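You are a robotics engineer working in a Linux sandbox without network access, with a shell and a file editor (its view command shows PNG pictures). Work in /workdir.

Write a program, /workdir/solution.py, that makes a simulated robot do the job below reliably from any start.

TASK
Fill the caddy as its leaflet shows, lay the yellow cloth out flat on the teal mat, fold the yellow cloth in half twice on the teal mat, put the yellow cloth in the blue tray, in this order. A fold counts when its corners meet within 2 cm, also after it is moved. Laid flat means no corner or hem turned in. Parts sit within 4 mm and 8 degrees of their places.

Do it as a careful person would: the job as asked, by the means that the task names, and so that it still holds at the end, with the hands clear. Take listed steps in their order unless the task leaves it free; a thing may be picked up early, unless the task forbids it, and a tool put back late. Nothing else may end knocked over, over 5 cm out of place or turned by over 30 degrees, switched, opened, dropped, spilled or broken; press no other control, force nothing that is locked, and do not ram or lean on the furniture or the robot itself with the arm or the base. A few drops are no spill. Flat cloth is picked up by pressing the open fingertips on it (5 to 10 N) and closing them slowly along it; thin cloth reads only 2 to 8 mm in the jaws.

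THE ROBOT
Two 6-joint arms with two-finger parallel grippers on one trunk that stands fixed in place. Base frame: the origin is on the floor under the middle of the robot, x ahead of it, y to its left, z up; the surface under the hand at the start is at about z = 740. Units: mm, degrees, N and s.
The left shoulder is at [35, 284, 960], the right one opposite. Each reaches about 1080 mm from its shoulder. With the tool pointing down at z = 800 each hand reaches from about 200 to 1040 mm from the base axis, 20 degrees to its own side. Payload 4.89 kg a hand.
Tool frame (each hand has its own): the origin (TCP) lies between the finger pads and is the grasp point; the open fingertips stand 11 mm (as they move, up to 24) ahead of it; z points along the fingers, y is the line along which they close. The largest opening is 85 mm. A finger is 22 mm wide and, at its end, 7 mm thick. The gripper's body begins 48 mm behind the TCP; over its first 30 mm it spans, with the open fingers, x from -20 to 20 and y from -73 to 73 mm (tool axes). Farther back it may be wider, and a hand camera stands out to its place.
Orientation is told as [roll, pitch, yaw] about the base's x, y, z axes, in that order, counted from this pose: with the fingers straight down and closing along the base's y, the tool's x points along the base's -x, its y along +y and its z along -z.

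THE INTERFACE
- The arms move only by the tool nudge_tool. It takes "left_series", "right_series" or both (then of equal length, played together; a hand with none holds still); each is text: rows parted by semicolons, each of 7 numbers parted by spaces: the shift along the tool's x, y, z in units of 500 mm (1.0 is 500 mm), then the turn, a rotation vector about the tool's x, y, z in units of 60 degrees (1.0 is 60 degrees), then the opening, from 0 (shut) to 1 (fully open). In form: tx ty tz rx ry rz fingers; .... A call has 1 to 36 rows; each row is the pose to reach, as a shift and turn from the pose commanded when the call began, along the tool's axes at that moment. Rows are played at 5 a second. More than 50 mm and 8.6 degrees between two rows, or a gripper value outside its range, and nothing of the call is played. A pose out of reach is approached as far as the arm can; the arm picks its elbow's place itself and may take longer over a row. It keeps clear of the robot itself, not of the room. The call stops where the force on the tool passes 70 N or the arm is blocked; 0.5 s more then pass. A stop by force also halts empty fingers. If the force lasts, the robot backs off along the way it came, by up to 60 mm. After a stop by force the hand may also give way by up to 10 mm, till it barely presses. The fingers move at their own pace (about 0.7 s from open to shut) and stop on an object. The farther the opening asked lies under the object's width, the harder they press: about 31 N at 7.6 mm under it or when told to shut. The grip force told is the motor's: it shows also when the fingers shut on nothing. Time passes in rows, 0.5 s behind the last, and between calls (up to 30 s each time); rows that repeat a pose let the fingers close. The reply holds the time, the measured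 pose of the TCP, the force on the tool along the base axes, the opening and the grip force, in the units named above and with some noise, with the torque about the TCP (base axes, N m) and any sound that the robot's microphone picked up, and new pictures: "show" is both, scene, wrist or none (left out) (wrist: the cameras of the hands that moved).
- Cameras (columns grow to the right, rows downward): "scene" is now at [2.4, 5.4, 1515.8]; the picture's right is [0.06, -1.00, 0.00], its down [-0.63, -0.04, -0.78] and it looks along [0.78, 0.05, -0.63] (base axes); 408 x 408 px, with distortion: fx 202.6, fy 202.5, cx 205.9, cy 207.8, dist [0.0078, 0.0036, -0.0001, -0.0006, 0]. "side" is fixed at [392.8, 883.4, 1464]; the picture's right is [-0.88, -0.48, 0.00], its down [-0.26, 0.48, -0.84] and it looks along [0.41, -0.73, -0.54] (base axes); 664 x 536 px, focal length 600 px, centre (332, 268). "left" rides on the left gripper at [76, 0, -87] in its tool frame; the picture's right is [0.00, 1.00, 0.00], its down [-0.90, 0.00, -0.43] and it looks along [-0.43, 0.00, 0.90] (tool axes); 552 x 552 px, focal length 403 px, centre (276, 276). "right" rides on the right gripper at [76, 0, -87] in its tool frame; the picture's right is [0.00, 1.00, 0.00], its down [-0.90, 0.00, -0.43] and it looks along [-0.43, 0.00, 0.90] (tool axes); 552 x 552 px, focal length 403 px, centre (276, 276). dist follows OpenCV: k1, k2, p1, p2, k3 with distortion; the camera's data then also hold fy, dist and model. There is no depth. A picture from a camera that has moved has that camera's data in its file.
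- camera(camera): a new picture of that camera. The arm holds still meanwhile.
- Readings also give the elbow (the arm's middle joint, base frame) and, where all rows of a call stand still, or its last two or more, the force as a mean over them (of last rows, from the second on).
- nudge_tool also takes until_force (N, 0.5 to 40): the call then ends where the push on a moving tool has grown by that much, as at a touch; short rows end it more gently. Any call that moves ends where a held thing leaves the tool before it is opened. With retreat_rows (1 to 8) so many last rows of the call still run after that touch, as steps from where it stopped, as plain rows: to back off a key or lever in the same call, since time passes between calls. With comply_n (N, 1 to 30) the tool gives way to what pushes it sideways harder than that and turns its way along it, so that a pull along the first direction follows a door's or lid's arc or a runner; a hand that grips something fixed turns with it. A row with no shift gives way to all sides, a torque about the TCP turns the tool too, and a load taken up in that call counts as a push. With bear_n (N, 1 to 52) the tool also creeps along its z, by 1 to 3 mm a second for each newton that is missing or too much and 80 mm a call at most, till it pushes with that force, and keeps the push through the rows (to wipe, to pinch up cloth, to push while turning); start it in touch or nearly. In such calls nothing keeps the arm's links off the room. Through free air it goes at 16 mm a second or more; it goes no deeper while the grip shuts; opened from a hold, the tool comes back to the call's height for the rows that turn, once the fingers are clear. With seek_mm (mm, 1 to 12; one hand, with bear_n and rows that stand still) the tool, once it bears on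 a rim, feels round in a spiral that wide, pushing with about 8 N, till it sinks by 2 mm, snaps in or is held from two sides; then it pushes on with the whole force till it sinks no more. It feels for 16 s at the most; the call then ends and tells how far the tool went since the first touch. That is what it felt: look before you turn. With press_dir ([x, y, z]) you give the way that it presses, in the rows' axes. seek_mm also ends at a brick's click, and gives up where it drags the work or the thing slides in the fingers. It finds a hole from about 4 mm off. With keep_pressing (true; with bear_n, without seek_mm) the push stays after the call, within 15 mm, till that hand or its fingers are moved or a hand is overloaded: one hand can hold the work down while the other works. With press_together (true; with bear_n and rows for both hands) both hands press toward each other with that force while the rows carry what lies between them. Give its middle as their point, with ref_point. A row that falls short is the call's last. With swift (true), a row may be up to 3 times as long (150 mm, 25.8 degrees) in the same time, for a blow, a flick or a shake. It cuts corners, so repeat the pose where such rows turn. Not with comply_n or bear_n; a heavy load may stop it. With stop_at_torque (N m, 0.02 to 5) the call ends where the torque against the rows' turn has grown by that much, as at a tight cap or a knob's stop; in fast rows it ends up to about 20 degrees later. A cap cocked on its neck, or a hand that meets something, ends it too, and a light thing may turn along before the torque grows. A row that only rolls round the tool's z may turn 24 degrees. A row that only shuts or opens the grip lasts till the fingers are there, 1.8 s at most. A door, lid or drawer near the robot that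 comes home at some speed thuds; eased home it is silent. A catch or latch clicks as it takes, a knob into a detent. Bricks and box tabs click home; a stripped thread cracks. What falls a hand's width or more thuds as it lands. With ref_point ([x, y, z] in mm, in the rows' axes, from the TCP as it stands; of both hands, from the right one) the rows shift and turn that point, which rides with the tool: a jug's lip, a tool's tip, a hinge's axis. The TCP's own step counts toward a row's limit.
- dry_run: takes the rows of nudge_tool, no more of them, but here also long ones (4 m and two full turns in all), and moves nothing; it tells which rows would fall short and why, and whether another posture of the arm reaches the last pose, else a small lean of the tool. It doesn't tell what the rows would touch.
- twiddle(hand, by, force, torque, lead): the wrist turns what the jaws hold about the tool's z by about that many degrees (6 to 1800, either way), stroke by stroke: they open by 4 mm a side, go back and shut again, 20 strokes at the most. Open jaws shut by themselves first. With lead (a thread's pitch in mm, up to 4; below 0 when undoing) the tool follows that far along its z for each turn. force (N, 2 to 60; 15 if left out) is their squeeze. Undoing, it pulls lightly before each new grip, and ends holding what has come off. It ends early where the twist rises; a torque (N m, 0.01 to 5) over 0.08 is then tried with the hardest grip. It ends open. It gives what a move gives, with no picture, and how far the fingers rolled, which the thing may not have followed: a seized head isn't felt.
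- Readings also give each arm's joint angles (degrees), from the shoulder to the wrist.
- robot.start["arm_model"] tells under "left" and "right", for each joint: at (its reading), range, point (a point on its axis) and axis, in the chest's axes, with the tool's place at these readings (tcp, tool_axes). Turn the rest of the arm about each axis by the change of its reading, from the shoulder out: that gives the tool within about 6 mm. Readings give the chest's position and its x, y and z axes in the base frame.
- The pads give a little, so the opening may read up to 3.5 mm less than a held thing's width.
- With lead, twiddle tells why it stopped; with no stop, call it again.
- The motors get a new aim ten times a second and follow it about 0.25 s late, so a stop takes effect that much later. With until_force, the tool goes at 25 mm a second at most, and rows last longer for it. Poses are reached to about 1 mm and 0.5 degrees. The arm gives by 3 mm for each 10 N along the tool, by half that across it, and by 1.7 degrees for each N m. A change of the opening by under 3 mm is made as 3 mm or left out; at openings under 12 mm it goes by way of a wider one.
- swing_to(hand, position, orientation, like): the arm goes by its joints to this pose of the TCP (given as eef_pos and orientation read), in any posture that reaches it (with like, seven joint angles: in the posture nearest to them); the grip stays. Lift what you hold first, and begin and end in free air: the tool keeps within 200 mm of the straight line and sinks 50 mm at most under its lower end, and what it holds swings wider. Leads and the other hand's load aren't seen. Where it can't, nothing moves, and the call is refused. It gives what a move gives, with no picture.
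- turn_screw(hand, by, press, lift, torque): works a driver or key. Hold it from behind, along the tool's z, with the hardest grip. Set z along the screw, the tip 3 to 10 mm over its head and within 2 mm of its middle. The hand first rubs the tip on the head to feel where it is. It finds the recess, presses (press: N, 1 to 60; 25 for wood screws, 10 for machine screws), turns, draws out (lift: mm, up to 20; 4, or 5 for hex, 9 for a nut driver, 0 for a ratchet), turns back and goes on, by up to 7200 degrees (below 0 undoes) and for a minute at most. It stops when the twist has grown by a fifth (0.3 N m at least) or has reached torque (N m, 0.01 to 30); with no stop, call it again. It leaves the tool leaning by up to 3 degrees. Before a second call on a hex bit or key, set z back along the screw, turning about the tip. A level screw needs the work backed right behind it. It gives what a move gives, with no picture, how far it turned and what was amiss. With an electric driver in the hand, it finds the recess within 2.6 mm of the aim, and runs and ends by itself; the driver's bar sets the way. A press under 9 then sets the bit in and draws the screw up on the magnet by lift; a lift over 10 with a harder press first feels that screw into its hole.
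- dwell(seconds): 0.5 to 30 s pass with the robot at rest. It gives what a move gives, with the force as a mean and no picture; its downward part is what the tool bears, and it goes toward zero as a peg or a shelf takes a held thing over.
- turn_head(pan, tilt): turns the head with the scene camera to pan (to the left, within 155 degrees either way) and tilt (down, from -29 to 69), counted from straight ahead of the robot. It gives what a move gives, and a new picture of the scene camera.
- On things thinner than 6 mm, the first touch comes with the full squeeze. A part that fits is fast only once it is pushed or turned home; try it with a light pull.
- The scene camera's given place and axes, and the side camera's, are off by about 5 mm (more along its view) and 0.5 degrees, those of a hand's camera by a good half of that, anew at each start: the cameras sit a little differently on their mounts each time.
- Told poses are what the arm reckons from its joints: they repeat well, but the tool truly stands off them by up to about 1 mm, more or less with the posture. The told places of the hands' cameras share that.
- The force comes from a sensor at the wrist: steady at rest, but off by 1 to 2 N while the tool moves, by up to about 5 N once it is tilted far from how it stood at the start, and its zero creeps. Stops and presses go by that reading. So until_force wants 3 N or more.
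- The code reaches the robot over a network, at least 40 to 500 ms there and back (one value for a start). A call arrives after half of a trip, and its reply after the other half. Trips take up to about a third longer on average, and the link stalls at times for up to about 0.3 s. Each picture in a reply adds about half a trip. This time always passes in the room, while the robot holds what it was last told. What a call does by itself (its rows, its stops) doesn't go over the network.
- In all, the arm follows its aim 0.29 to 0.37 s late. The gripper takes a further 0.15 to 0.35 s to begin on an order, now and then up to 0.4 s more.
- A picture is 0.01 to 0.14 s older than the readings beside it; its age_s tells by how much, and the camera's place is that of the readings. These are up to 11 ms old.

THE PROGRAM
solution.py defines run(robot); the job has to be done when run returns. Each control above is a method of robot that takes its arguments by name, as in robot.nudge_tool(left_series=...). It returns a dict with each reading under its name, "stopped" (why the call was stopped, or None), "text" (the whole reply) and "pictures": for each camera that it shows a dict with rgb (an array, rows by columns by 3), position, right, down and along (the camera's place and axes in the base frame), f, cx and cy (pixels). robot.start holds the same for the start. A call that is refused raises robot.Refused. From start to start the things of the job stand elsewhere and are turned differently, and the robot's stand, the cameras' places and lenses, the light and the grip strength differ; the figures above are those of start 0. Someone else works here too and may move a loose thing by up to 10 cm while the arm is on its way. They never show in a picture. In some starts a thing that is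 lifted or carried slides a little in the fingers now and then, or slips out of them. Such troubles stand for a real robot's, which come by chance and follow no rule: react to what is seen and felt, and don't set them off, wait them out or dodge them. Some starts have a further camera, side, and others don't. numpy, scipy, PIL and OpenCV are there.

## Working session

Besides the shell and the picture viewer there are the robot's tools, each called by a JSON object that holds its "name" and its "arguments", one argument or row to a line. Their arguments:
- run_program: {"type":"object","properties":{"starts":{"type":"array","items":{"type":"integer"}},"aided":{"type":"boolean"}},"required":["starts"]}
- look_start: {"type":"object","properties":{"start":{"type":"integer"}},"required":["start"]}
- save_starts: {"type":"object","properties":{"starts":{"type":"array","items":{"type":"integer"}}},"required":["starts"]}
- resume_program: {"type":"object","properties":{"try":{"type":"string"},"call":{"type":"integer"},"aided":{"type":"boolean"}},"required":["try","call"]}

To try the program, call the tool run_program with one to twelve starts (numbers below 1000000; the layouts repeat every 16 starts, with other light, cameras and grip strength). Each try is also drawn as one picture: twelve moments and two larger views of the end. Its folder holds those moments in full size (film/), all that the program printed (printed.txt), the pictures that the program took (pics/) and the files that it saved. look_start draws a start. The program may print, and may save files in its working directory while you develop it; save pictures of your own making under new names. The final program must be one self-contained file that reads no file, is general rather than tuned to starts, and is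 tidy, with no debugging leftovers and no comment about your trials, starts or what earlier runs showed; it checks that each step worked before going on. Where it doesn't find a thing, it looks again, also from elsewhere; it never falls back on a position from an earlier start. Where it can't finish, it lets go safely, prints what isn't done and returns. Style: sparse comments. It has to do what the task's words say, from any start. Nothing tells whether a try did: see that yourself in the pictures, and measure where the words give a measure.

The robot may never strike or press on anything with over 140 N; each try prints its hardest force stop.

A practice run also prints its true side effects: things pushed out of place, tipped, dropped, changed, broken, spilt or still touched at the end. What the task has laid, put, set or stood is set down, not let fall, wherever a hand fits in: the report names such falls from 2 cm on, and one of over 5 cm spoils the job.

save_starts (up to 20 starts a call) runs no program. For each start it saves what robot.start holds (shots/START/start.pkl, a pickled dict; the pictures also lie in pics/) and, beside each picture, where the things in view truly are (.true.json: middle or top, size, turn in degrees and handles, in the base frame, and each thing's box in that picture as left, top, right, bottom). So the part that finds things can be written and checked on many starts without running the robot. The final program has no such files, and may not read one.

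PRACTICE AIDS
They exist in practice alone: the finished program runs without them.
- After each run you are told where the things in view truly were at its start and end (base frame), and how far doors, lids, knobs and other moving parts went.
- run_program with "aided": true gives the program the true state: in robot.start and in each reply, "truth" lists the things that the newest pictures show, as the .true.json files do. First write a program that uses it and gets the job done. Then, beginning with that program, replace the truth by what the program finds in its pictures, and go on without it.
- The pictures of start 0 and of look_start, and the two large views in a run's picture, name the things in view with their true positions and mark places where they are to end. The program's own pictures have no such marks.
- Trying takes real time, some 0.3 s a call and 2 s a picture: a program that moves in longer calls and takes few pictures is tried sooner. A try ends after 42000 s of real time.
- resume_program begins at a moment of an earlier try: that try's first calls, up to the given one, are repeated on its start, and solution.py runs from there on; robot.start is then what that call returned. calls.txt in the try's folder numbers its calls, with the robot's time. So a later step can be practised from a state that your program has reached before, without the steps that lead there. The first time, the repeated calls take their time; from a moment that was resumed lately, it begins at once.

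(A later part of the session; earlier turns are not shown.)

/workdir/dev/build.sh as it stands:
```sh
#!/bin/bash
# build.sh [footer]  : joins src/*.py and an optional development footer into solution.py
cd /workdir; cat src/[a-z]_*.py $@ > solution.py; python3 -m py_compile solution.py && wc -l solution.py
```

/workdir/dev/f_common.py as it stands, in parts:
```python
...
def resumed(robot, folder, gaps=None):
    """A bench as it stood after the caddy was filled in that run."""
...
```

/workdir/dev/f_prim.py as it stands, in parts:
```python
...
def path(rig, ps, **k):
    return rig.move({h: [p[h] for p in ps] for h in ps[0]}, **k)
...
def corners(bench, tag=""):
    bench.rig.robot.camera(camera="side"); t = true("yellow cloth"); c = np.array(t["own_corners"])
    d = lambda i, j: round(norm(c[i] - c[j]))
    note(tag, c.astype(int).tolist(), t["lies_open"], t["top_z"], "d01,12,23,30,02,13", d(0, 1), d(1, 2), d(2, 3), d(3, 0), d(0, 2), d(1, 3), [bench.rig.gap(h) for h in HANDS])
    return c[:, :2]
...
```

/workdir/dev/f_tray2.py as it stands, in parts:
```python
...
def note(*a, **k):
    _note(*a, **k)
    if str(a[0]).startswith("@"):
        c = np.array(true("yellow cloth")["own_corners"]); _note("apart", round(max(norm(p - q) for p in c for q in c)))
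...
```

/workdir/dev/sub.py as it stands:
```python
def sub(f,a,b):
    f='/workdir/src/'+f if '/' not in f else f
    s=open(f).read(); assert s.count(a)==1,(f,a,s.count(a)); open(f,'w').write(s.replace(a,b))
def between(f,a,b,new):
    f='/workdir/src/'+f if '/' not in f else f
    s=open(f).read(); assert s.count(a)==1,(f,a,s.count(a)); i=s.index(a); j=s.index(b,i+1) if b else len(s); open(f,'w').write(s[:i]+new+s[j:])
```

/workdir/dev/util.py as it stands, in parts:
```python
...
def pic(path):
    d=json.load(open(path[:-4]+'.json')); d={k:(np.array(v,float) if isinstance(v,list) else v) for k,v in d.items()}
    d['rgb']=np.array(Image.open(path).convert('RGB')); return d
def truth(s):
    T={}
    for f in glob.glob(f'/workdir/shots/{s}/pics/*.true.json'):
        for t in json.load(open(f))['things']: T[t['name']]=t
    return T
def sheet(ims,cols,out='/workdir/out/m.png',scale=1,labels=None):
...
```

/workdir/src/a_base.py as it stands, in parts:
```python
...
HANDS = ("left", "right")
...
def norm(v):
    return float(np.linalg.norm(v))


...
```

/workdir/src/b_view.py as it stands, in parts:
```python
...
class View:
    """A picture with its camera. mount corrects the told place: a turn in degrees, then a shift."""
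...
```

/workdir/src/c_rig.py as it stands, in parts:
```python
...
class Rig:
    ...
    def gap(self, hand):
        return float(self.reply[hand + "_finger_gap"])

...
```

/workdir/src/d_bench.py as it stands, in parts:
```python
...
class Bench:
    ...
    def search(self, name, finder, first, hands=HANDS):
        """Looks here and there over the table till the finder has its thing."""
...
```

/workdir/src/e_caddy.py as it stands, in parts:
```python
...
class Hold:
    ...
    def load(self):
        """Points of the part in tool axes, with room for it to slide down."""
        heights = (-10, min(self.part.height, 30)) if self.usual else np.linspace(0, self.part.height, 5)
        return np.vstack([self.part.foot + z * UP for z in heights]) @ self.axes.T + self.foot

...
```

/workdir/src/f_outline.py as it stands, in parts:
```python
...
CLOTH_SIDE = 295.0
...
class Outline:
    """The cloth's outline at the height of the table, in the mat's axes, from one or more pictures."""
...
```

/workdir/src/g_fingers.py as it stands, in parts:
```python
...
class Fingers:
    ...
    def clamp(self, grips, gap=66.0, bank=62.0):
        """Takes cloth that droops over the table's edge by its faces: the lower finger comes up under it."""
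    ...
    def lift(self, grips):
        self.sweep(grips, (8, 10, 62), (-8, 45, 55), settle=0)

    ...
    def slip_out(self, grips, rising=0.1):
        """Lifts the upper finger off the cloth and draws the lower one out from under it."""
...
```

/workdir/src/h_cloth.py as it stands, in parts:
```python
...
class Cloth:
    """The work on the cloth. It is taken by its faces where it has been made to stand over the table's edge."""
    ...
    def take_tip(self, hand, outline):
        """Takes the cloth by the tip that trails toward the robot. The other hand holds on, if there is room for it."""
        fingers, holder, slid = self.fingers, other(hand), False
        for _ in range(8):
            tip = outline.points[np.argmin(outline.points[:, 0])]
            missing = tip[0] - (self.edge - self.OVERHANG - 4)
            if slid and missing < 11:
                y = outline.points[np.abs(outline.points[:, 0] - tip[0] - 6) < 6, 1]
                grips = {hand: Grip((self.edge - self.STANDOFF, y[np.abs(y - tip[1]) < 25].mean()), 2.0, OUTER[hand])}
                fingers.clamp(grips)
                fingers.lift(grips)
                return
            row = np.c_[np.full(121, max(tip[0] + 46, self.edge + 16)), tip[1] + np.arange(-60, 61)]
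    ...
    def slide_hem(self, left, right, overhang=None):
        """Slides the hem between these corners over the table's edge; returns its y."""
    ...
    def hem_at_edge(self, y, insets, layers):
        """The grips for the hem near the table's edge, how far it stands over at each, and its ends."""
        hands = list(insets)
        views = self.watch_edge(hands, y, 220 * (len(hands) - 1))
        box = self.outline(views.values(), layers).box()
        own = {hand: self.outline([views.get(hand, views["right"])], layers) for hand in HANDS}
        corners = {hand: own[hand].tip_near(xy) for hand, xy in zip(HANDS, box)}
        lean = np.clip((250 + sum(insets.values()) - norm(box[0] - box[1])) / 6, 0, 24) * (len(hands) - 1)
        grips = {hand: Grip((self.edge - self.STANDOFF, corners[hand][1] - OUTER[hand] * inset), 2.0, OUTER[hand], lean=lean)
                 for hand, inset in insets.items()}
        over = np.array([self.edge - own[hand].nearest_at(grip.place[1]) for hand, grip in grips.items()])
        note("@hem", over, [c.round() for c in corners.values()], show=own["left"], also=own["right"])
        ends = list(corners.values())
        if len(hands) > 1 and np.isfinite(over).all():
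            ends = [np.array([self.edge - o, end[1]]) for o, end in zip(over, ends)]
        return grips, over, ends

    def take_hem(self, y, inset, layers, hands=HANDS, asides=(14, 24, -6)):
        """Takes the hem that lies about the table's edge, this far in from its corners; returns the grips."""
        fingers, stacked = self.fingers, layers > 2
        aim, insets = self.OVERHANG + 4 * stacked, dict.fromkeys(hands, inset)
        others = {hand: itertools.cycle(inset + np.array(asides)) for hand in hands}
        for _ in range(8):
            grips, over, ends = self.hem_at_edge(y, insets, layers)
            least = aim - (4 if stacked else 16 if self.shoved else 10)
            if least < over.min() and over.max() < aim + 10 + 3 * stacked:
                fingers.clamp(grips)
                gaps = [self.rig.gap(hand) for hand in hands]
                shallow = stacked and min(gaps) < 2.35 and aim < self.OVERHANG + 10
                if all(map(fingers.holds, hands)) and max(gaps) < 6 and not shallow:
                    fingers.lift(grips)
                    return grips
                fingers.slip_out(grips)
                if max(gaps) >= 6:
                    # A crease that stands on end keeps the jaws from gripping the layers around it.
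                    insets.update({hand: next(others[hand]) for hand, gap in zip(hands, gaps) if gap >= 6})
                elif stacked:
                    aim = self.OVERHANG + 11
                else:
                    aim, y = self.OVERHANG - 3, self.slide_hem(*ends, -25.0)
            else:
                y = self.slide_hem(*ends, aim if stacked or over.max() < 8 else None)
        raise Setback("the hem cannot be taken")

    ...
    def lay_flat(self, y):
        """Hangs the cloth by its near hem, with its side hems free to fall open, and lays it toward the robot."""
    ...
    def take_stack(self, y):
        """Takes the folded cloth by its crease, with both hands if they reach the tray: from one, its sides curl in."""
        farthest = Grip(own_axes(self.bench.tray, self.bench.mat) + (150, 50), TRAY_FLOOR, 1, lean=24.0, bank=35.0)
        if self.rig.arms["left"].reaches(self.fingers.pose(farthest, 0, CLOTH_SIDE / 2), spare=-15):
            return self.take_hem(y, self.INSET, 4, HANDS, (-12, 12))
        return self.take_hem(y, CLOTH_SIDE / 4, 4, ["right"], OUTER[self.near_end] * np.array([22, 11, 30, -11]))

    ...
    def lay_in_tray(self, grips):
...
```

View /workdir/out/m.png

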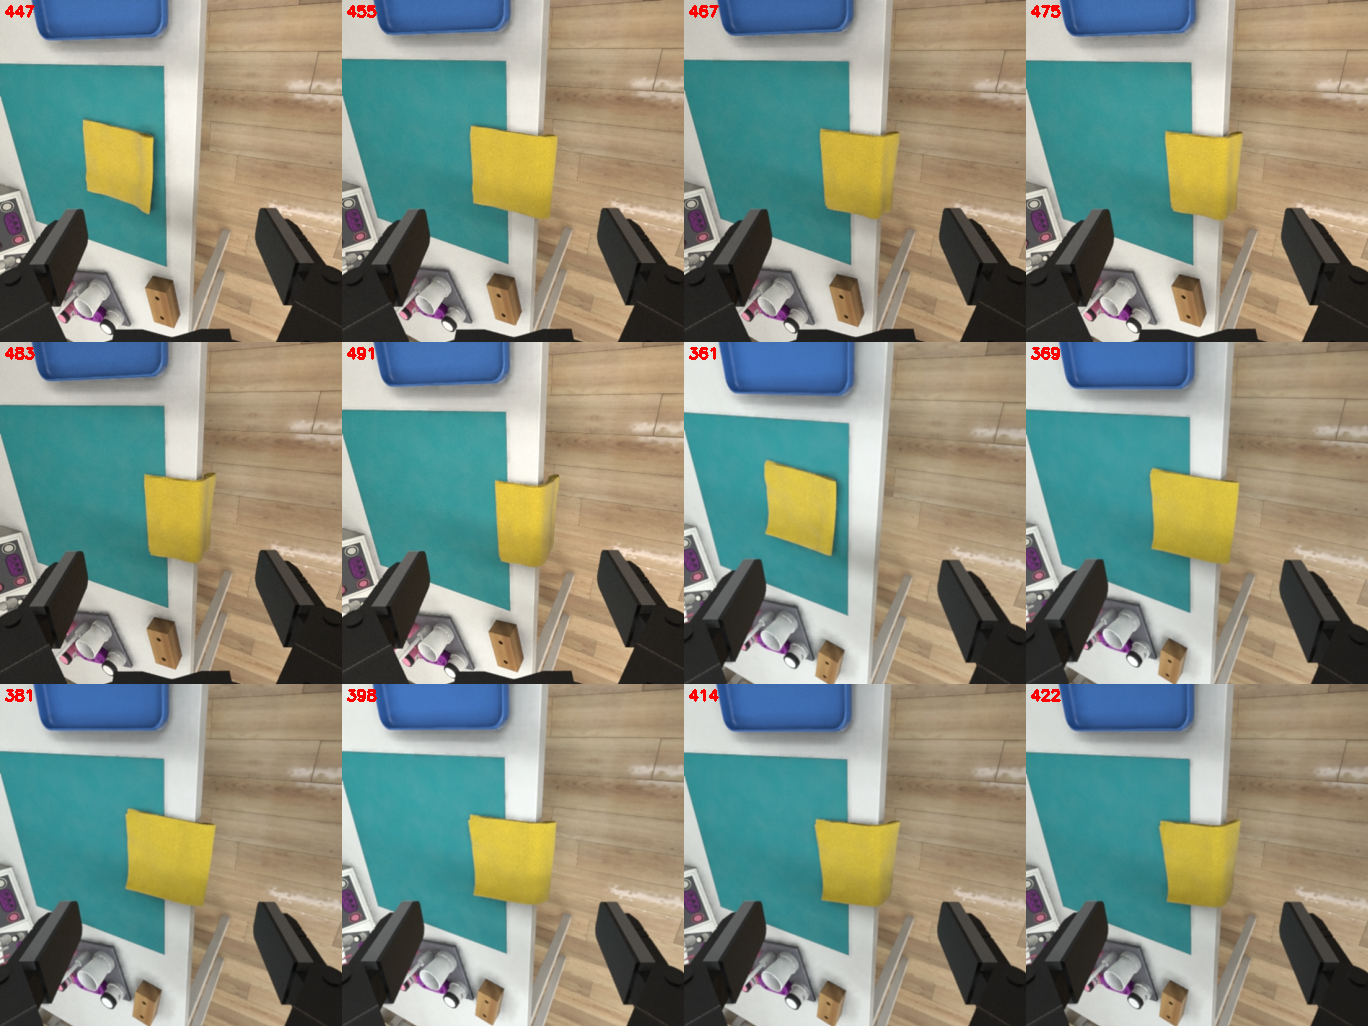

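```bash
cd /workdir/dev && cat > stack.py <<'E'
import glob,re,sys,pickle,os,numpy as np
for d in sorted(glob.glob('/workdir/runs/0*')):
    n=d.split('/')[-1]
    if n[:3]<sys.argv[1] or not os.path.exists(d+'/log.txt'): continue
    L=open(d+'/log.txt').read().split('\n'); on=False; out=[]
    y=pickle.load(open(d+'/state.pkl','rb'))['mat'][1] if os.path.exists(d+'/state.pkl') else None
    for l in L:
        D=re.search(r' d=([\d,]+)',l); D=max(map(int,D[1].split(','))) if D else ''
        if 'FOLD2' in l: on=True; out.append(f'F{D}')
        if not on: continue
        if '@hem' in l: h=re.search(r'hem \[([^\]]*)\]',l)[1]; h='/'.join(str(round(float(x))) if 'n' not in x else x for x in h.split())
        if 'clamped' in l: out.append(h+':'+re.search(r'clamped \[([^\]]*)\]',l)[1].replace(' ',''))
        if 'TRAY' in l: out.append('T'+re.search(r'TRAY \[([^\]]*)\]',l)[1]+f' d{D}'); on=False
        if 'SETBACK' in l: out.append('SB'); on=False
    if out: print(n.replace('start',''),'open','?' if y is None else 'R' if y>0 else 'L',*out)
E
python3 stack.py 052
```

```text
054_45 open R F 29:3.2 T150.3 150.2 d
054_46 open R F 29:3.2 T151 148 d
054_47 open R F 29:3.1 T148.8 151.7 d
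054_48 open R F 28:3.1 T147.8 149.3 d
054_49 open R F 31:3.2 T148.2 150.1 d
054_50 open L F 30:2.8 T151 149 d
054_51 open R F 29:6.3 30:3.1 T150.1 150.5 d
054_52 open R F 29:2.8 T150.3 148.5 d
054_53 open R F 30:3.1 T149 148 d
054_54 open R F 30:2.9 T158.6 154  d F 29:3.3 T153.8 148  d
054_55 open R F 29:9.6 29:2.9 T146.5 147.1 d
057_56 open R F 28:3.7 T150 148 d
057_57 open R F 28:3.3 T150.6 150.6 d
057_58 open L F 29:2.9 T151.1 148.3 d
057_59 open L F 28:7.6 29:2.7 T145.4 149.9 d
057_60 open R F 28:2.9 T148 148.9 d
057_62 open R F 31:2.7 T148.8 151  d
057_63 open R F 29:3.3 T154.9 147.7 d
057_64 open L F 28:2.9 T148 149.5 d
057_65 open R F 30:3.6 T149 150 d
057_66 open R F 28:3.0 T150 149.3 d
057_67 open R F 28:2.8 T147 151.3 d
064_59 open L F 27:2.7 T150 151 d
064_61 open R F 26/27:2.9,3.6 T147.9 149.7 d
064_68 open R F 30/28:2.8,3.6 T148.4 149.5 d
064_69 open R F 26/26:2.7,9.9 26/25:3.1,6.5 27/27:2.4,3.7 T147.1 149.8 d
064_71 open R F 30/30:2.7,4.3 T148.5 149.7 d
064_72 open R F 28/26:2.8,4.3 T147 150 d
064_73 open R F 29/30:2.4,4.4 T148 151.4 d
064_76 open R F 28/30:2.4,4.1 T148 149.2 d
064_77 open R F 28/28:2.4,3.6 T147 148 d
068_78 open R F 25/30:2.0,3.6 SB F 27/28:2.8,3.2 T149.9 150.9 d
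068_79 open R F 29/32:2.3,4.6 SB
068_80 open L F 28/30:3.6,2.5 T148.1 148  d
068_81 open R F 26/26:2.3,10.5 27/24:2.7,2.3 30/31:2.3,2.3 T149.9 148.5 d
068_82 open L F 28/29:4.1,2.8 T148.1 149.5 d
068_83 open R F 26/29:2.4,3.5 T149 150 d
068_84 open R F 28/29:2.3,3.7 32/32:2.3,3.7 T148.3 148.5 d
068_85 open R F 26/26:2.5,3.1 T147 149.9 d
068_86 open R F 26/28:3.0,4.1 T147.9 149.3 d
068_87 open R F 28/28:2.6,3.8 T148 149.2 d
068_88 open R F 32/34:2.5,4.0 T148.9 149  d
068_89 open R F 28/28:3.1,3.8 T147.8 149.9 d
```

```bash
cd /workdir/dev && cat f_tray2.py; for d in ../runs/05[0-35689]* ../runs/06[0-3]*; do grep -q TRAY $d/log.txt 2>/dev/null || continue; grep -q FOLD2 $d/log.txt && continue; echo -n "$(basename $d) "; grep -E 'clamped|TRAY' $d/log.txt | sed -E 's/^\[[^]]*\] @*//; s/\| T .* d=/d=/; s/clamped //' | tr '\n' ' ' | cut -c1-200; echo; done
```

```text
_note = note
def note(*a, **k):
    _note(*a, **k)
    if str(a[0]).startswith("@"):
        c = np.array(true("yellow cloth")["own_corners"]); _note("apart", round(max(norm(p - q) for p in c for q in c)))
def run(robot):
    try:
        bench = resumed(robot, FOLDER); c = Cloth(bench); c.shoved = True
        c.lay_in_tray(c.take_stack(c.lane))
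    except Exception:
        note(_tb.format_exc()); print(_tb.format_exc()[-300:])
061_start57 [3.3] d=3,1,7,4,3,7 TRAY [154.6 148.6] d=10,11,20,7,20,12 

062_start57 [3.0, 4.1] d=3,1,7,5,3,8 TRAY [148.3 148.3] d=3,4,4,4,2,6 

063_start57 [3.0, 4.1] d=3,2,7,5,2,7 TRAY [148 148] d=2,4,4,6,4,7 
```

```bash
cd /workdir && cat src/f_outline.py; sed -n 40,100p src/b_view.py
```

```text
# ---------------------------------------------------------------- seeing the cloth

CLOTH_SIDE = 295.0
THICKNESS = {1: 1.0, 2: 3.0, 4: 7.0}


class Corner:
    """A corner of an anticlockwise outline, with the straight edges that leave it forward and backward."""

    def __init__(self, points, k):
        self.edges, self.runs, middles = [], [], []
        for way in (1, -1):
            line = points[(k + way * np.arange(5, 150)) % len(points)]
            middle = line[:35].mean(0)
            edge = np.linalg.svd(line[:35] - middle)[2][0]
            edge *= np.sign(edge @ (line[34] - line[0]))
            astray = np.abs((line - middle) @ left_of(edge)) > 3 + 0.1 * np.arange(len(line))
            self.edges.append(edge), middles.append(middle), self.runs.append(5 + np.argmax(np.r_[astray, True]))
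        self.angle = (heading(self.edges[1]) - heading(self.edges[0])) % 360
        self.out = heading(-self.edges[0] - self.edges[1])
        along = np.linalg.lstsq(np.c_[self.edges[0], -self.edges[1]], middles[1] - middles[0], rcond=None)[0]
        meeting = middles[0] + along[0] * self.edges[0]
        self.blunt = float(np.linalg.norm(points - meeting, axis=1).min())
        self.tip = meeting if self.blunt < 6 else points[k]
        # How much it looks like one of the cloth's own corners, lying flat.
        self.merit = (ramp(abs(self.angle - 86), 48, 10) * ramp(self.blunt, 14, 3)
                      * (0.3 + 0.7 * ramp(min(self.runs), 20, 70)))


class Outline:
    """The cloth's outline at the height of the table, in the mat's axes, from one or more pictures."""

    def __init__(self, bench, views, about, thickness=1.0):
        origin = np.rint(about) - 330
        ground = origin + np.stack(np.meshgrid(np.arange(660.0), np.arange(660.0)), -1)
        places = placed(np.dstack([ground, np.full(ground.shape[:2], MAT_HEIGHT + thickness)]), bench.mat)
        on_mat = np.abs(ground).max(-1) < MAT_SIDE / 2 - 6
        cloth, seen = np.ones_like(on_mat), np.zeros_like(on_mat)
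        for view in views:
            pixels = view.project(places)
            yellow, teal, black = (view.sample(view.colour(name), pixels) for name in ("yellow", "teal", "black"))
            open_mat, hidden = (cv2.dilate(m, np.ones((7, 7))) > 0.5 for m in (np.maximum(yellow, teal), black))
            known = (view.sample(view.clear, pixels) > 0.9) & np.where(on_mat, open_mat, ~hidden | (yellow > 0.5))
            cloth &= (yellow > 0.5) | ~known
            seen |= known
        mask = cv2.morphologyEx((cloth & seen).astype(np.uint8), cv2.MORPH_OPEN, np.ones((2, 2)))
        contours = cv2.findContours(mask, cv2.RETR_EXTERNAL, cv2.CHAIN_APPROX_NONE)[0]
        self.share = max(map(cv2.contourArea, contours), default=0.0) / CLOTH_SIDE ** 2
        self.corners, self.found = [], self.share > 0.03
        if not self.found:
            return
        contour = max(contours, key=cv2.contourArea)
        contour = contour[::int(np.sign(cv2.contourArea(contour, True))), 0].astype(float)
        contour = ndimage.gaussian_filter1d(contour, 1.5, axis=0, mode="wrap")
        lengths = np.r_[0, np.cumsum(np.linalg.norm(np.diff(contour, axis=0), axis=1))]
        cells = np.column_stack([np.interp(np.arange(lengths[-1]), lengths, c) for c in contour.T])
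        self.points = cells + origin - 0.5
        inside = cv2.drawContours(0 * mask, [cells.astype(np.int32)], 0, 1, -1)
        self.origin, self.depths = origin, cv2.distanceTransform(inside, cv2.DIST_L2, 5)
        self.middle = origin + np.argwhere(inside)[:, ::-1].mean(0)
        self.cut = ndimage.minimum_filter(seen, 7)[tuple(cells[:, ::-1].astype(int).T)] == 0
        self.whole = self.cut.sum() < 8
        ahead, back = (np.roll(self.points, k, 0) - self.points for k in (-16, 16))
        angles = np.degrees(np.arctan2(back[:, 1], back[:, 0]) - np.arctan2(ahead[:, 1], ahead[:, 0])) % 360
        peaks = (angles == ndimage.minimum_filter1d(angles, 31, mode="wrap")) & (angles < 140)
        peaks &= ~ndimage.maximum_filter1d(self.cut, 45, mode="wrap")
        self.corners = [Corner(self.points, k) for k in np.flatnonzero(peaks)]

    def depth(self, xy):
        """How far these places lie inside the outline."""
        return ndimage.map_coordinates(self.depths, (xy - self.origin).T[::-1], order=0).T

    def corner_near(self, xy, within):
        near = [corner for corner in self.corners if norm(corner.tip - xy) < within]
        return max(near, key=lambda corner: corner.merit - 0.01 * norm(corner.tip - xy), default=None)

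    def box(self):
        """The tightest rectangle's corners: near left, near right, far right, far left."""
        box = cv2.boxPoints(cv2.minAreaRect(self.points.astype(np.float32))).astype(float)
        return np.array(sorted(box, key=lambda p: (heading(p - box.mean(0)) - 90) % 360))

    def tip_near(self, xy):
        corner = self.corner_near(xy, 30)
        return corner.tip if corner else self.points[np.argmin(np.linalg.norm(self.points - xy, axis=1))]

    def quad(self):
        """The four corners in the order of box."""
        return np.array([self.tip_near(xy) for xy in self.box()])

    def nearest_at(self, y):
        """How near to the robot the cloth comes at this y, over a finger's width."""
        strips = [self.points[np.abs(self.points[:, 1] - y - aside) < 1.5, 0] for aside in (-8, 0, 8)]
        return float(np.mean([x.min() if len(x) else np.inf for x in strips]))

    def open_hem(self):
        """Whether the side toward the robot looks like a whole hem with both its corners."""
        left, right = (self.corner_near(xy, 60) for xy in self.box()[:2])
        return bool(self.share > 0.68 and left and right and min(left.merit, right.merit) > 0.2
                    and 235 < norm(left.tip - right.tip) < 310 and abs(heading(left.tip - right.tip) - 90) < 35)

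    def flat(self, lenience=0):
        corners = [self.corner_near(xy, 30) for xy in self.box()]
        return (self.share > 0.94 - 0.01 * lenience and sides_of(self.quad()).min() > CLOTH_SIDE - 11 - 3 * lenience
                and sides_of(self.box()).min() > CLOTH_SIDE - 6 - lenience
                and all(c and c.blunt < 5 + lenience and abs(c.angle - 90) < 22 + 3 * lenience for c in corners))


def sides_of(quad):
    return np.linalg.norm(quad - np.roll(quad, -1, 0), axis=1)
    return 200.0 / np.median(plain, 0) if len(plain) > 500 else np.ones(3)


class View:
    """A picture with its camera. mount corrects the told place: a turn in degrees, then a shift."""

    def __init__(self, picture, gains=(1, 1, 1), mount=None, gap=None):
        self.rgb = np.asarray(picture["rgb"], np.float32) * np.asarray(gains, np.float32)
        u, _, v = np.linalg.svd(np.column_stack([picture[k] for k in ("right", "down", "along")]))
        self.told_axes, self.told_place = u @ v, np.array(picture["position"], float)
        self.focal = np.array([picture["f"], picture.get("fy", picture["f"])])
        self.centre = np.array([picture["cx"], picture["cy"]]) - 0.5
        self.remount(np.zeros(6) if mount is None else mount)
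        self.smooth = cv2.GaussianBlur(self.rgb, (0, 0), 0.8)
        self.clear = np.ones(self.rgb.shape[:2], np.float32)
        self.maps = {}
        if gap is not None:
            for block in gripper_blocks(gap):
                pixels = self.project((block - CAMERA) @ CAMERA_AXES @ self.told_axes.T + self.told_place)
                cv2.fillConvexPoly(self.clear, cv2.convexHull(pixels.astype(np.int32)), 0)
            self.clear = cv2.erode(self.clear, np.ones((25, 25) if mount is None else (9, 9)))

    def remount(self, mount):
        self.place = self.told_place + self.told_axes @ mount[3:]
        self.axes = self.told_axes @ Rotation.from_rotvec(mount[:3], degrees=True).as_matrix()

    def project(self, points):
        local = (np.asarray(points, float) - self.place) @ self.axes
        return local[..., :2] / np.maximum(local[..., 2:], 1.0) * self.focal + self.centre

    def sample(self, image, pixels):
        grid = np.clip(np.asarray(pixels, np.float32), -1e4, 1e4)
        if grid.ndim == 2:
            return self.sample(image, grid[None])[0]
        return cv2.remap(image, grid, None, cv2.INTER_LINEAR)

    def hide_beyond(self, a, b):
        """Takes out of sight what lies to the right of the line from a to b."""
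        normal = np.cross(a - self.place, b - self.place) @ self.axes
        rays = (np.dstack(np.indices(self.clear.shape)[::-1]) - self.centre) / self.focal
        self.clear *= rays @ normal[:2] + normal[2] < 0

    def cells(self, pixels):
        """The rows and columns nearest to these pixels, and whether they are in sight."""
        near = (pixels + 0.5).astype(np.int32)
        columns, rows = (np.clip(near[..., k], 0, self.clear.shape[1 - k] - 1) for k in (0, 1))
        return (rows, columns), self.clear[rows, columns] * (rows == near[..., 1]) * (columns == near[..., 0])

    def edge_distances(self):
        """For each of 12 slants, how far each pixel is from a sharp edge of that slant."""
        (dx, dy), soft = ([cv2.Sobel(cv2.GaussianBlur(self.rgb, (0, 0), blur), -1, k, 1 - k) for k in (1, 0)] for blur in (1.2, 3))
        edges = cv2.Canny(np.int16(8 * dx), np.int16(8 * dy), 80, 160, L2gradient=True) > 0
        edges &= np.hypot(dx, dy).max(2) > np.minimum(1.3 * np.hypot(*soft).max(2) + 2, 50)
        slant = np.degrees(np.arctan2((2 * dx * dy).sum(2), (dx * dx - dy * dy).sum(2))) / 2 + 90
        return np.array([cv2.distanceTransform(np.uint8(~edges | (np.abs(wrap(slant - a, 180)) > 17)), cv2.DIST_L2, 3)
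                         for a in range(0, 180, 15)])

    def colour(self, name):
        """How much each pixel is of this colour, from 0 to 1."""
        if not self.maps:
```

```bash
cd /workdir/dev && cat >> util.py <<'E'
def pics_by_call(run):
    recs=[json.loads(l) for l in open(f'/workdir/runs/{run}/truth.jsonl')]
    order=[(r['n'],c) for r in recs for c in r.get('cam',{})]
    ps=[p for p in sorted(glob.glob(f'/workdir/runs/{run}/pics/*.png'),key=lambda p:int(p.split('/')[-1].split('_')[0])) if not p.split('/')[-1].startswith('000_')]
    return dict(zip(order,ps))
E
cat > t_far.py <<'E'
from t_lie import *
import types
for d in sorted(glob.glob('/workdir/runs/06[48]_*')):
    run=d.split('/')[-1]
    try: s=pickle.load(open(d+'/state.pkl','rb'))
    except Exception: continue
    b=types.SimpleNamespace(**s); D=pics_by_call(run); on=False; out=[]
    for l in open(d+'/log.txt'):
        if 'FOLD2' in l: on=True
        if 'TRAY' in l or 'SETBACK' in l: on=False
        if on and 'clamped' in l: out.append('C')
        if on and '@hem' in l:
            n=int(l[1:].split()[0]); nums=[float(x) for x in re.findall(r'-?[\d.]+',l.split('hem')[1])]
            if len(nums)<6: continue
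            r=[]
            for h,c,y in (('left',n-1,nums[3]-20),('right',n,nums[5]+20)):
                v=View(pic(D[(c,h)]),s['gains'],s['mounts'][h],85); o=Outline(b,[v],np.array([b.edge+120,y]),7.)
                xs=[o.points[np.abs(o.points[:,1]-y-a)<1.5,0] for a in (-8,0,8)]
                try: r.append(f"{b.edge-np.mean([x.min() for x in xs]):.0f}({147.5-(np.mean([x.max() for x in xs])-b.edge):.0f},{147.5-(np.percentile(o.points[:,0],88)-b.edge):.0f})")
                except Exception: r.append('?')
            out.append('/'.join(r))
    print(run[-2:],*out)
E
python3 t_far.py
```

```text
59 CTraceback (most recent call last):
  File "/workdir/dev/t_far.py", line 17, in <module>
    v=View(pic(D[(c,h)]),s['gains'],s['mounts'][h],85); o=Outline(b,[v],np.array([b.edge+120,y]),7.)
  File "/workdir/src/b_view.py", line 47, in __init__
    self.rgb = np.asarray(picture["rgb"], np.float32) * np.asarray(gains, np.float32)
                                                        ~~~~~~~~~~^^^^^^^^^^^^^^^^^^^
TypeError: float() argument must be a string or a real number, not 'dict'
```

```bash
cd /workdir/dev && sed -i "s/s\['gains'\],/s['gains'][h],/" t_far.py && python3 t_far.py
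```

```text
59 C
61 -71(-72,-69)/-65(-66,-66) 26(26,25)/27(26,28) C
68 -71(-72,-70)/-68(-68,-69) 30(25,27)/28(27,27) C
69 -72(-69,-68)/-69(-68,-68) 26(27,28)/26(27,28) C 26(26,28)/26(27,27) C 27(28,28)/27(28,28) C
71 -80(-82,-73)/-74(-71,-73) 30(26,30)/30(29,30) C
72 -71(-69,-63)/-64(-63,-65) 28(27,29)/26(27,27) C
73 -71(-69,-63)/-58(-58,-62) 29(26,29)/30(29,29) C
76 -67(-63,-63)/-65(-62,-62) 28(29,29)/30(29,29) C
77 -70(-68,-67)/-67(-68,-67) 28(28,28)/28(27,28) C
78 -80(-78,-72)/-70(-71,-74) 25(22,27)/30(26,26) C 26(23,29)/33(30,28) 28(29,32)/33(31,32) 30(34,36)/33(33,35) 29(40,40)/33(40,40) 28(46,45)/33(76,45) 26(52,50)/31(94,50) -74(-79,-74)/-75(-76,-76) 27(22,26)/28(24,25) C
79 -79(-75,-68)/-70(-65,-70) 29(28,32)/32(33,31) C 26(48,48)/30(81,48) 29(55,54)/31(86,53) 27(62,62)/30(95,62) 30(105,79)/33(106,79)
80 -68(-67,-68)/-76(-73,-68) 28(30,30)/29(28,30) C
81 -65(-65,-62)/-65(-62,-61) 25(28,29)/26(29,30) C 27(26,29)/25(29,29) C 27(26,28)/27(28,29) 31(35,36)/31(35,36) 30(46,40)/33(41,41) C
82 -67(-68,-67)/-69(-66,-66) 28(28,28)/29(29,29) C
83 -84(-92,-79)/-76(-76,-78) 26(19,25)/29(26,26) C
84 -65(-61,-59)/-59(-58,-59) 28(27,27)/29(27,28) C 29(30,29)/30(29,30) 32(34,33)/32(32,34) C
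85 -69(-70,-63)/-63(-62,-64) 26(26,28)/26(27,27) C
86 -73(-72,-67)/-63(-65,-67) 26(24,26)/28(25,26) C
87 -61(-58,-54)/-56(-53,-55) 28(27,29)/28(27,27) C
88 -80(-74,-69)/-73(-68,-70) 32(32,33)/34(33,33) C
89 -64(-61,-58)/-58(-55,-57) 28(29,29)/28(28,30) C
```

```bash
cd /workdir/dev && python3 - <<'E'
from sub import *
sub('h_cloth.py','''        note("@hem", over, [c.round() for c in corners.values()], show=own["left"], also=own["right"])
        ends = list(corners.values())
        if len(hands) > 1 and np.isfinite(over).all():
            ends = [np.array([self.edge - o, end[1]]) for o, end in zip(over, ends)]
        return grips, over, ends
''','''        ends = np.array(list(corners.values()))
        if len(hands) > 1 and np.isfinite(over).all():
            ends[:, 0] = self.edge - over
        # The stack's far hem tells how much of it droops over the edge.
        far = np.percentile(own["right"].points[:, 0], 88)
        droop = max(0.0, ends[:, 0].mean() + CLOTH_SIDE / 2 - far - 1) if layers > 2 and over.max() > 15 else 0.0
        note("@hem", over, droop, [c.round() for c in corners.values()], show=own["left"], also=own["right"])
        return grips, over + droop, ends - (droop, 0)
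''')
between('h_cloth.py','''        for _ in range(8):
            grips, over, ends = self.hem_at_edge''','''            else:
                y = self.slide_hem(*ends, aim if''','''        open_side = self.near_end if self.near_end in hands else hands[0]
        for attempt in range(9):
            grips, over, ends = self.hem_at_edge(y, insets, layers)
            least = aim - (5 if stacked else 16 if self.shoved else 10)
            if least < over.min() and over.max() < self.OVERHANG + 10 + 8 * stacked:
                fingers.clamp(grips)
                # A crease that stands on end keeps the jaws from gripping the layers around it.
                amiss = [hand for hand in hands if self.rig.gap(hand) >= 6]
                shallow = stacked and self.rig.gap(open_side) < 2.5 and attempt < 5
                if all(map(fingers.holds, hands)) and not amiss and not shallow:
                    fingers.lift(grips)
                    return grips
                fingers.slip_out(grips)
                insets.update({hand: next(others[hand]) for hand in amiss + [open_side] * shallow})
                if stacked and not amiss:
                    aim = self.OVERHANG + 11
                elif not amiss:
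                    aim, y = self.OVERHANG - 3, self.slide_hem(*ends, -25.0)
''')
sub('h_cloth.py','HANDS, (-12, 12))','HANDS, (12, 20, 6))')
E
git -C /workdir status 2>/dev/null | head -1; sed -n '/def take_hem/,/def set_down/p' ../src/h_cloth.py; for s in 79 83; do grep -B4 "was blocked" ../runs/068_start$s/log.txt | sed -E 's/ [0-9]+s [0-9]+r\]/]/; s/@//g' | cut -c1-170; done
```

```text
    def take_hem(self, y, inset, layers, hands=HANDS, asides=(14, 24, -6)):
        """Takes the hem that lies about the table's edge, this far in from its corners; returns the grips."""
        fingers, stacked = self.fingers, layers > 2
        aim, insets = self.OVERHANG + 4 * stacked, dict.fromkeys(hands, inset)
        others = {hand: itertools.cycle(inset + np.array(asides)) for hand in hands}
        open_side = self.near_end if self.near_end in hands else hands[0]
        for attempt in range(9):
            grips, over, ends = self.hem_at_edge(y, insets, layers)
            least = aim - (5 if stacked else 16 if self.shoved else 10)
            if least < over.min() and over.max() < self.OVERHANG + 10 + 8 * stacked:
                fingers.clamp(grips)
                # A crease that stands on end keeps the jaws from gripping the layers around it.
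                amiss = [hand for hand in hands if self.rig.gap(hand) >= 6]
                shallow = stacked and self.rig.gap(open_side) < 2.5 and attempt < 5
                if all(map(fingers.holds, hands)) and not amiss and not shallow:
                    fingers.lift(grips)
                    return grips
                fingers.slip_out(grips)
                insets.update({hand: next(others[hand]) for hand in amiss + [open_side] * shallow})
                if stacked and not amiss:
                    aim = self.OVERHANG + 11
                elif not amiss:
                    aim, y = self.OVERHANG - 3, self.slide_hem(*ends, -25.0)
            else:
                y = self.slide_hem(*ends, aim if stacked or over.max() < 8 else None)
        raise Setback("the hem cannot be taken")

    def set_down(self):
[315] hem [20.8 11.8] [[-265, 119], [-263, -162]] | ?
[317] under [[-243.5, 77.5], [-243.5, -106.1]] | 
[318] scooped | 
[322] clamped [1.5, 0.0] | 
[325] SETBACK stopped in row 8 (left hand): the arm was blocked (arm near the other arm); the commanded pose is now the measured one | 
[260] hem [10.6 21.8] [[-256, 109], [-261, -189]] | ?
[262] under [[-244.5, 67 ], [-244.5, -147.4]] | 
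[263] scooped | 
[267] clamped [0.0, 1.6] | 
[270] SETBACK stopped in row 8 (left hand): the arm was blocked (arm near the other arm); the commanded pose is now the measured one | 
--
[300] hem [10 22.3] [[-251, 109], [-262, -189]] | ?
[302] under [[-244.5, 67.3], [-244.5, -147.1]] | 
[303] scooped | 
[307] clamped [0.0, 1.6] | 
[310] SETBACK stopped in row 8 (left hand): the arm was blocked (arm near the other arm); the commanded pose is now the measured one | 
```

```bash
cd /workdir/dev && awk -F'[][ ]' '$2>=245 && $2<=420' ../runs/068_start83/log.txt | grep -vE 'swept|under|scooped|pressed' | sed -E 's/ [0-9]+s [0-9]+r\]/]/; s/@//g; s/None \[\(.*//' | cut -c1-110; ls ../runs/068_start83/o_0[23]* | tr '\n' ' ' | sed 's#../runs/068_start83/##g'; python3 - <<'E'
from util import *
D=pics_by_call('068_start83'); E=pics_by_call('068_start79')
ks=[k for k in D if 245<k[0]<335 and k[1]=='left'][:6]; k2=[k for k in E if 300<k[0]<320 and k[1]=='right'][-2:]
sheet([D[k] for k in ks]+[E[k] for k in k2],4,scale=.62,labels=[k[0] for k in ks+k2])
E
```

```text
[245] trailed 0.97 42.0 True | ?
[252] hem [-46.8 -52 ] [[-197, 108], [-188, -186]] | ?
[256] slid [-72.4 -0.7] -1.00 
[260] hem [10.6 21.8] [[-256, 109], [-261, -189]] | ?
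[267] clamped [0.0, 1.6] | 
[270] SETBACK stopped in row 8 (left hand): the arm was blocked (arm near the other arm); the commanded pose i
[276] find 2 0.94 | ?
[280] slid [38.2 0.9] 1.40 
[284] hem [8.1 5.8] [[-256, 107], [-246, -187]] | ?
[288] slid [32 -0.2] -0.44 
[292] hem [-6 -0.6] [[-238, 108], [-242, -185]] | ?
[296] slid [-26.3 0.8] 1.04 
[300] hem [10 22.3] [[-251, 109], [-262, -189]] | ?
[307] clamped [0.0, 1.6] | 
[310] SETBACK stopped in row 8 (left hand): the arm was blocked (arm near the other arm); the commanded pose i
[316] find 2 0.91 | ?
[318] hover [26.8 106.6] [-12.8 89.1] [-14 90] [19] 93.75 | ?
[320] press 0.8 [-13.1 91.2 4.9] | 
[321] press 4.4 [-13 91.4 4.7] | 
[322] press 6.1 [-12.8 91.4 4.7] | 
[324] pinched [-14 90] 151.29 24 2.4 | 
[330] trailed 0.42 26.05 False | ?
[335] slid [-53.1 0 ] 0.0 
[338] tip -17.93 | ?
[345] clamped [1.6] | 
[348] stretch 258.77 364.43 stopped in row 20 (right hand): the force on the tool changed by as much as was as
[354] trailed 0.52 84.39 False | ?
[360] slid [-55.7 0 ] 0.0 
[363] tip 29.24 | ?
[369] slid [-56.2 0 ] 0.0 
[372] tip -27.74 | ?
[376] clamped [1.6] | 
[379] stretch 215.05 289.77 stopped in row 15 (left hand): the force on the tool changed by as much as was ask
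[385] trailed 0.99 33.0 True | ?
[392] hem [-33 -33.7] [[-208, 94], [-208, -198]] | ?
[396] slid [-56.3 4.2] -0.13 
[400] hem [20.9 21.7] [[-266, 101], [-265, -197]] | ?
[407] clamped [1.6, 1.6] | 
[410] stretch 215.19 219.29 None [-1.1 1 -0.8] [0.7 -0.1 0.7] | 
[417] see 0.98 True [295.3 302.9] [294 297 292 293] [(84, 2, (1.0)), (91, 1, (1.0)), (90, 3, (1.0)), (93, 1, (
[417] FLAT | ?
o_0200.jpg o_0213.jpg o_0221.jpg o_0229.jpg o_0245.jpg o_0252.jpg o_0252b.jpg o_0260.jpg o_0260b.jpg o_0276.jpg o_0284.jpg o_0284b.jpg o_0292.jpg o_0292b.jpg o_0300.jpg o_0300b.jpg o_0316.jpg o_0318.jpg o_0330.jpg o_0338.jpg o_0354.jpg o_0363.jpg o_0372.jpg o_0385.jpg o_0392.jpg o_0392b.jpg 
```

View /workdir/out/m.png

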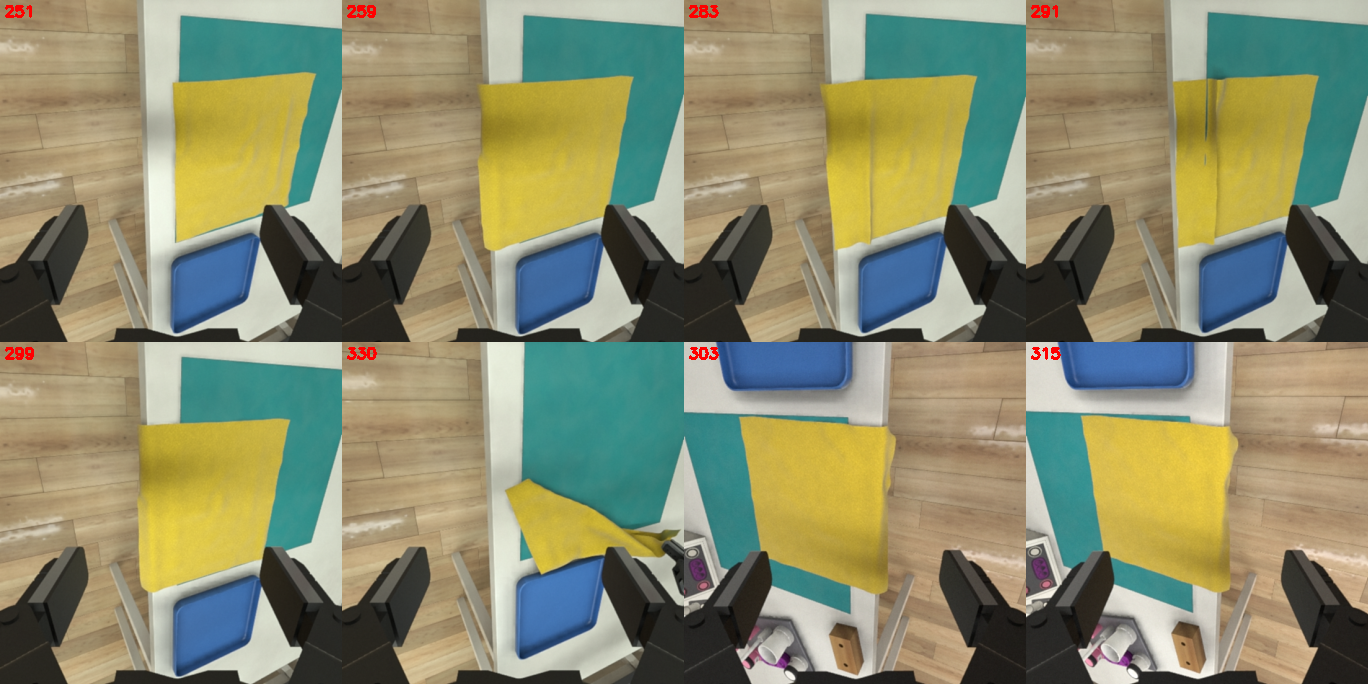

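```bash
cd /workdir/dev && python3 - <<'E'
from sub import *
sub('h_cloth.py','''                    aim, y = self.OVERHANG - 3, self.slide_hem(*ends, -25.0)
''','''                    aim = max(aim - 3, self.OVERHANG - 6)
                    y = self.slide_hem(*self.hem_at_edge(y, insets, layers)[2], -25.0)
''')
E
cat > f_res.py <<'E'
def _which(robot):
    for folder, n, job in CASES:
        r = next(r for r in map(_json.loads, open(f"/workdir/runs/{folder}/truth.jsonl")) if r["n"] == n)
        if all(norm(np.array(r[h + "_eef_pos"]) - robot.start[h + "_eef_pos"]) < 1 for h in HANDS): return folder, job
def _stack(c):
    c.shoved = True; c.lay_in_tray(c.take_stack(c.lane))
def _lay(c):
    c.lay_flat(-40.)
CASES = [("068_start79", 467, _stack), ("068_start81", 584, _stack), ("068_start83", 252, _lay)]
def run(robot):
    try:
        folder, job = _which(robot); job(Cloth(resumed(robot, folder))); note("@@END")
    except Exception:
        note(_tb.format_exc()); print(_tb.format_exc()[-300:])
E
cd .. && dev/build.sh dev/f_common.py dev/f_res.py
```

```text
2343 solution.py
```

{"name": "resume_program", "arguments": {
  "try": "068_start79",
  "call": 467,
  "aided": true
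}}

```text
start 79: the program ran to its end; ended at 1041 s after 0 calls; force stops 0; side effects: none; picture: runs/069_start79/film.png
truly, at the start (base frame, mm): pouring caddy middle [871.0, 593.0, 762.0], turned -161.0 degrees; three-well mould middle [952.0, 239.0, 750.0], turned -116.0 degrees; pink silicone cup middle [835.0, 294.0, 773.0], turned -148.0 degrees; pink mica pot middle [855.0, 54.0, 762.0], turned 171.0 degrees; pink stirring rod middle [637.0, 447.0, 800.0], turned 10.0 degrees; white silicone cup middle [746.0, 198.0, 773.0], turned -65.0 degrees; white mica pot middle [663.0, 286.0, 762.0], turned 60.0 degrees; white stirring rod middle [627.0, 502.0, 800.0], turned 10.0 degrees; yellow cloth middle [981.0, -69.0, 762.0], its own corners [[916.0, -93.0, 746.0], [994.0, -179.0, 744.0], [926.0, -133.0, 783.0], [1003.0, 41.0, 743.0]], 21% lying open; teal mat top [820.0, 200.0, 742.0], turned -90.0 degrees; pour tray top [730.0, -135.0, 744.0], turned -90.0 degrees; rod block middle [632.0, 475.0, 757.0], turned -80.0 degrees; blue tray middle [730.0, -135.0, 751.0], turned -90.0 degrees
truly, at the end (base frame, mm): pouring caddy middle [871.0, 593.0, 762.0], turned -161.0 degrees; three-well mould middle [855.0, 637.0, 760.0], turned -161.0 degrees; pink silicone cup middle [958.0, 579.0, 783.0], turned -129.0 degrees; pink mica pot middle [936.0, 666.0, 772.0], turned -150.0 degrees; pink stirring rod middle [910.0, 554.0, 807.0], turned 49.0 degrees; white silicone cup middle [811.0, 528.0, 783.0], turned -36.0 degrees; white mica pot middle [774.0, 608.0, 772.0], turned 90.0 degrees; white stirring rod middle [864.0, 538.0, 807.0], turned 69.0 degrees; yellow cloth middle [615.0, 182.0, 737.0], its own corners [[681.0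, 115.0, 745.0], [683.0, 111.0, 743.0], [682.0, 112.0, 744.0], [683.0, 117.0, 744.0]], 22% lying open; teal mat top [820.0, 200.0, 742.0], turned -90.0 degrees; pour tray top [730.0, -135.0, 744.0], turned -90.0 degrees; rod block middle [632.0, 475.0, 757.0], turned -80.0 degrees; blue tray middle [730.0, -135.0, 751.0], turned -90.0 degrees
^^^^^^^^^^^^^^^^^^^^^^^^^^^^^^^^^^^^^^^^^^^^^^^^^^^^^^^^^^^^^^^^^^^^^^
  File "solution.py", line 2333, in <genexpr>
    if all(norm(np.array(r[h + "_eef_pos"]) - robot.start[h + "_eef_pos"]) < 1 for h in HANDS): return folder, job
                         ~^^^^^^^^^^^^^^^^
KeyError: 'left_eef_pos'
```

{"name": "resume_program", "arguments": {
  "try": "068_start83",
  "call": 252,
  "aided": true
}}

```text
start 83: the program ran to its end; ended at 619 s after 0 calls; force stops 0; side effects: none; picture: runs/070_start83/film.png
truly, at the start (base frame, mm): pouring caddy middle [857.0, 603.0, 762.0], turned 168.0 degrees; three-well mould middle [876.0, 88.0, 750.0], turned -162.0 degrees; pink silicone cup middle [886.0, 303.0, 773.0], turned 136.0 degrees; pink mica pot middle [726.0, 116.0, 762.0], turned -56.0 degrees; pink stirring rod middle [634.0, 433.0, 800.0], turned -1.0 degrees; white silicone cup middle [675.0, 349.0, 773.0], turned -83.0 degrees; white mica pot middle [735.0, 225.0, 762.0], turned 131.0 degrees; white stirring rod middle [635.0, 489.0, 800.0], turned -1.0 degrees; yellow cloth middle [959.0, -214.0, 761.0], its own corners [[880.0, -217.0, 741.0], [910.0, -323.0, 752.0], [971.0, -279.0, 795.0], [999.0, -83.0, 741.0]], 30% lying open; teal mat top [820.0, 150.0, 742.0], turned -90.0 degrees; pour tray top [730.0, -185.0, 744.0], turned -90.0 degrees; rod block middle [634.0, 461.0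, 757.0], turned -91.0 degrees; blue tray middle [730.0, -185.0, 751.0], turned -90.0 degrees
truly, at the end (base frame, mm): pouring caddy middle [857.0, 603.0, 762.0], turned 168.0 degrees; three-well mould middle [867.0, 649.0, 760.0], turned 168.0 degrees; pink silicone cup middle [924.0, 546.0, 783.0], turned 154.0 degrees; pink mica pot middle [950.0, 632.0, 772.0], turned -27.0 degrees; pink stirring rod middle [869.0, 549.0, 807.0], turned 17.0 degrees; white silicone cup middle [771.0, 579.0, 783.0], turned -64.0 degrees; white mica pot middle [782.0, 668.0, 772.0], turned 159.0 degrees; white stirring rod middle [822.0, 559.0, 807.0], turned 8.0 degrees; yellow cloth middle [773.0, 115.0, 743.0], its own corners [[632.0, -38.0, 743.0], [620.0, 257.0, 741.0], [916.0, 264.0, 743.0], [928.0, -25.0, 745.0]], 98% lying open; teal mat top [820.0, 150.0, 742.0], turned -90.0 degrees; rod block middle [634.0, 461.0, 757.0], turned -91.0 degrees; blue tray middle [730.0, -185.0, 751.0], turned -90.0 degrees
^^^^^^^^^^^^^^^^^^^^^^^^^^^^^^^^^^^^^^^^^^^^^^^^^^^^^^^^^^^^^^^^^^^^^^
  File "solution.py", line 2333, in <genexpr>
    if all(norm(np.array(r[h + "_eef_pos"]) - robot.start[h + "_eef_pos"]) < 1 for h in HANDS): return folder, job
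                         ~^^^^^^^^^^^^^^^^
KeyError: 'left_eef_pos'
```

```bash
cd /workdir/dev && ls ../runs | tail -3 && python3 - <<'E'
import json
for run,ns in (('068_start79',range(463,469)),('068_start83',range(248,254)),('068_start81',range(580,586))):
    R={r['n']:r for r in map(json.loads,open(f'/workdir/runs/{run}/truth.jsonl'))}
    print(run,[(n,R[n]['name']) for n in ns])
E
sed -n '465,468p' ../runs/068_start79/calls.txt | cut -c1-100; grep -n CASES f_res.py
```

```text
068_start89
069_start79
070_start83
068_start79 [(463, 'nudge_tool'), (464, 'nudge_tool'), (465, 'nudge_tool'), (466, 'camera'), (467, 'camera'), (468, 'nudge_tool')]
068_start83 [(248, 'nudge_tool'), (249, 'nudge_tool'), (250, 'nudge_tool'), (251, 'camera'), (252, 'camera'), (253, 'nudge_tool')]
068_start81 [(580, 'nudge_tool'), (581, 'nudge_tool'), (582, 'nudge_tool'), (583, 'camera'), (584, 'camera'), (585, 'nudge_tool')]
465 1040.4 s nudge_tool
466 1040.5 s camera
467 1040.7 s camera
468 1045.5 s nudge_tool
2:    for folder, n, job in CASES:
9:CASES = [("068_start79", 467, _stack), ("068_start81", 584, _stack), ("068_start83", 252, _lay)]
```

```bash
cd /workdir/dev && python3 - <<'E'
from sub import *
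sub('./f_res.py','if r["n"] == n)','if r["n"] == n - 2)')
sub('./f_res.py','def _which(robot):\n','def _which(robot):\n    if "left_eef_pos" not in robot.start: robot.start.update(robot.dwell(seconds=0.5))\n')
E
cd .. && dev/build.sh dev/f_common.py dev/f_res.py
```

```text
2344 solution.py
```

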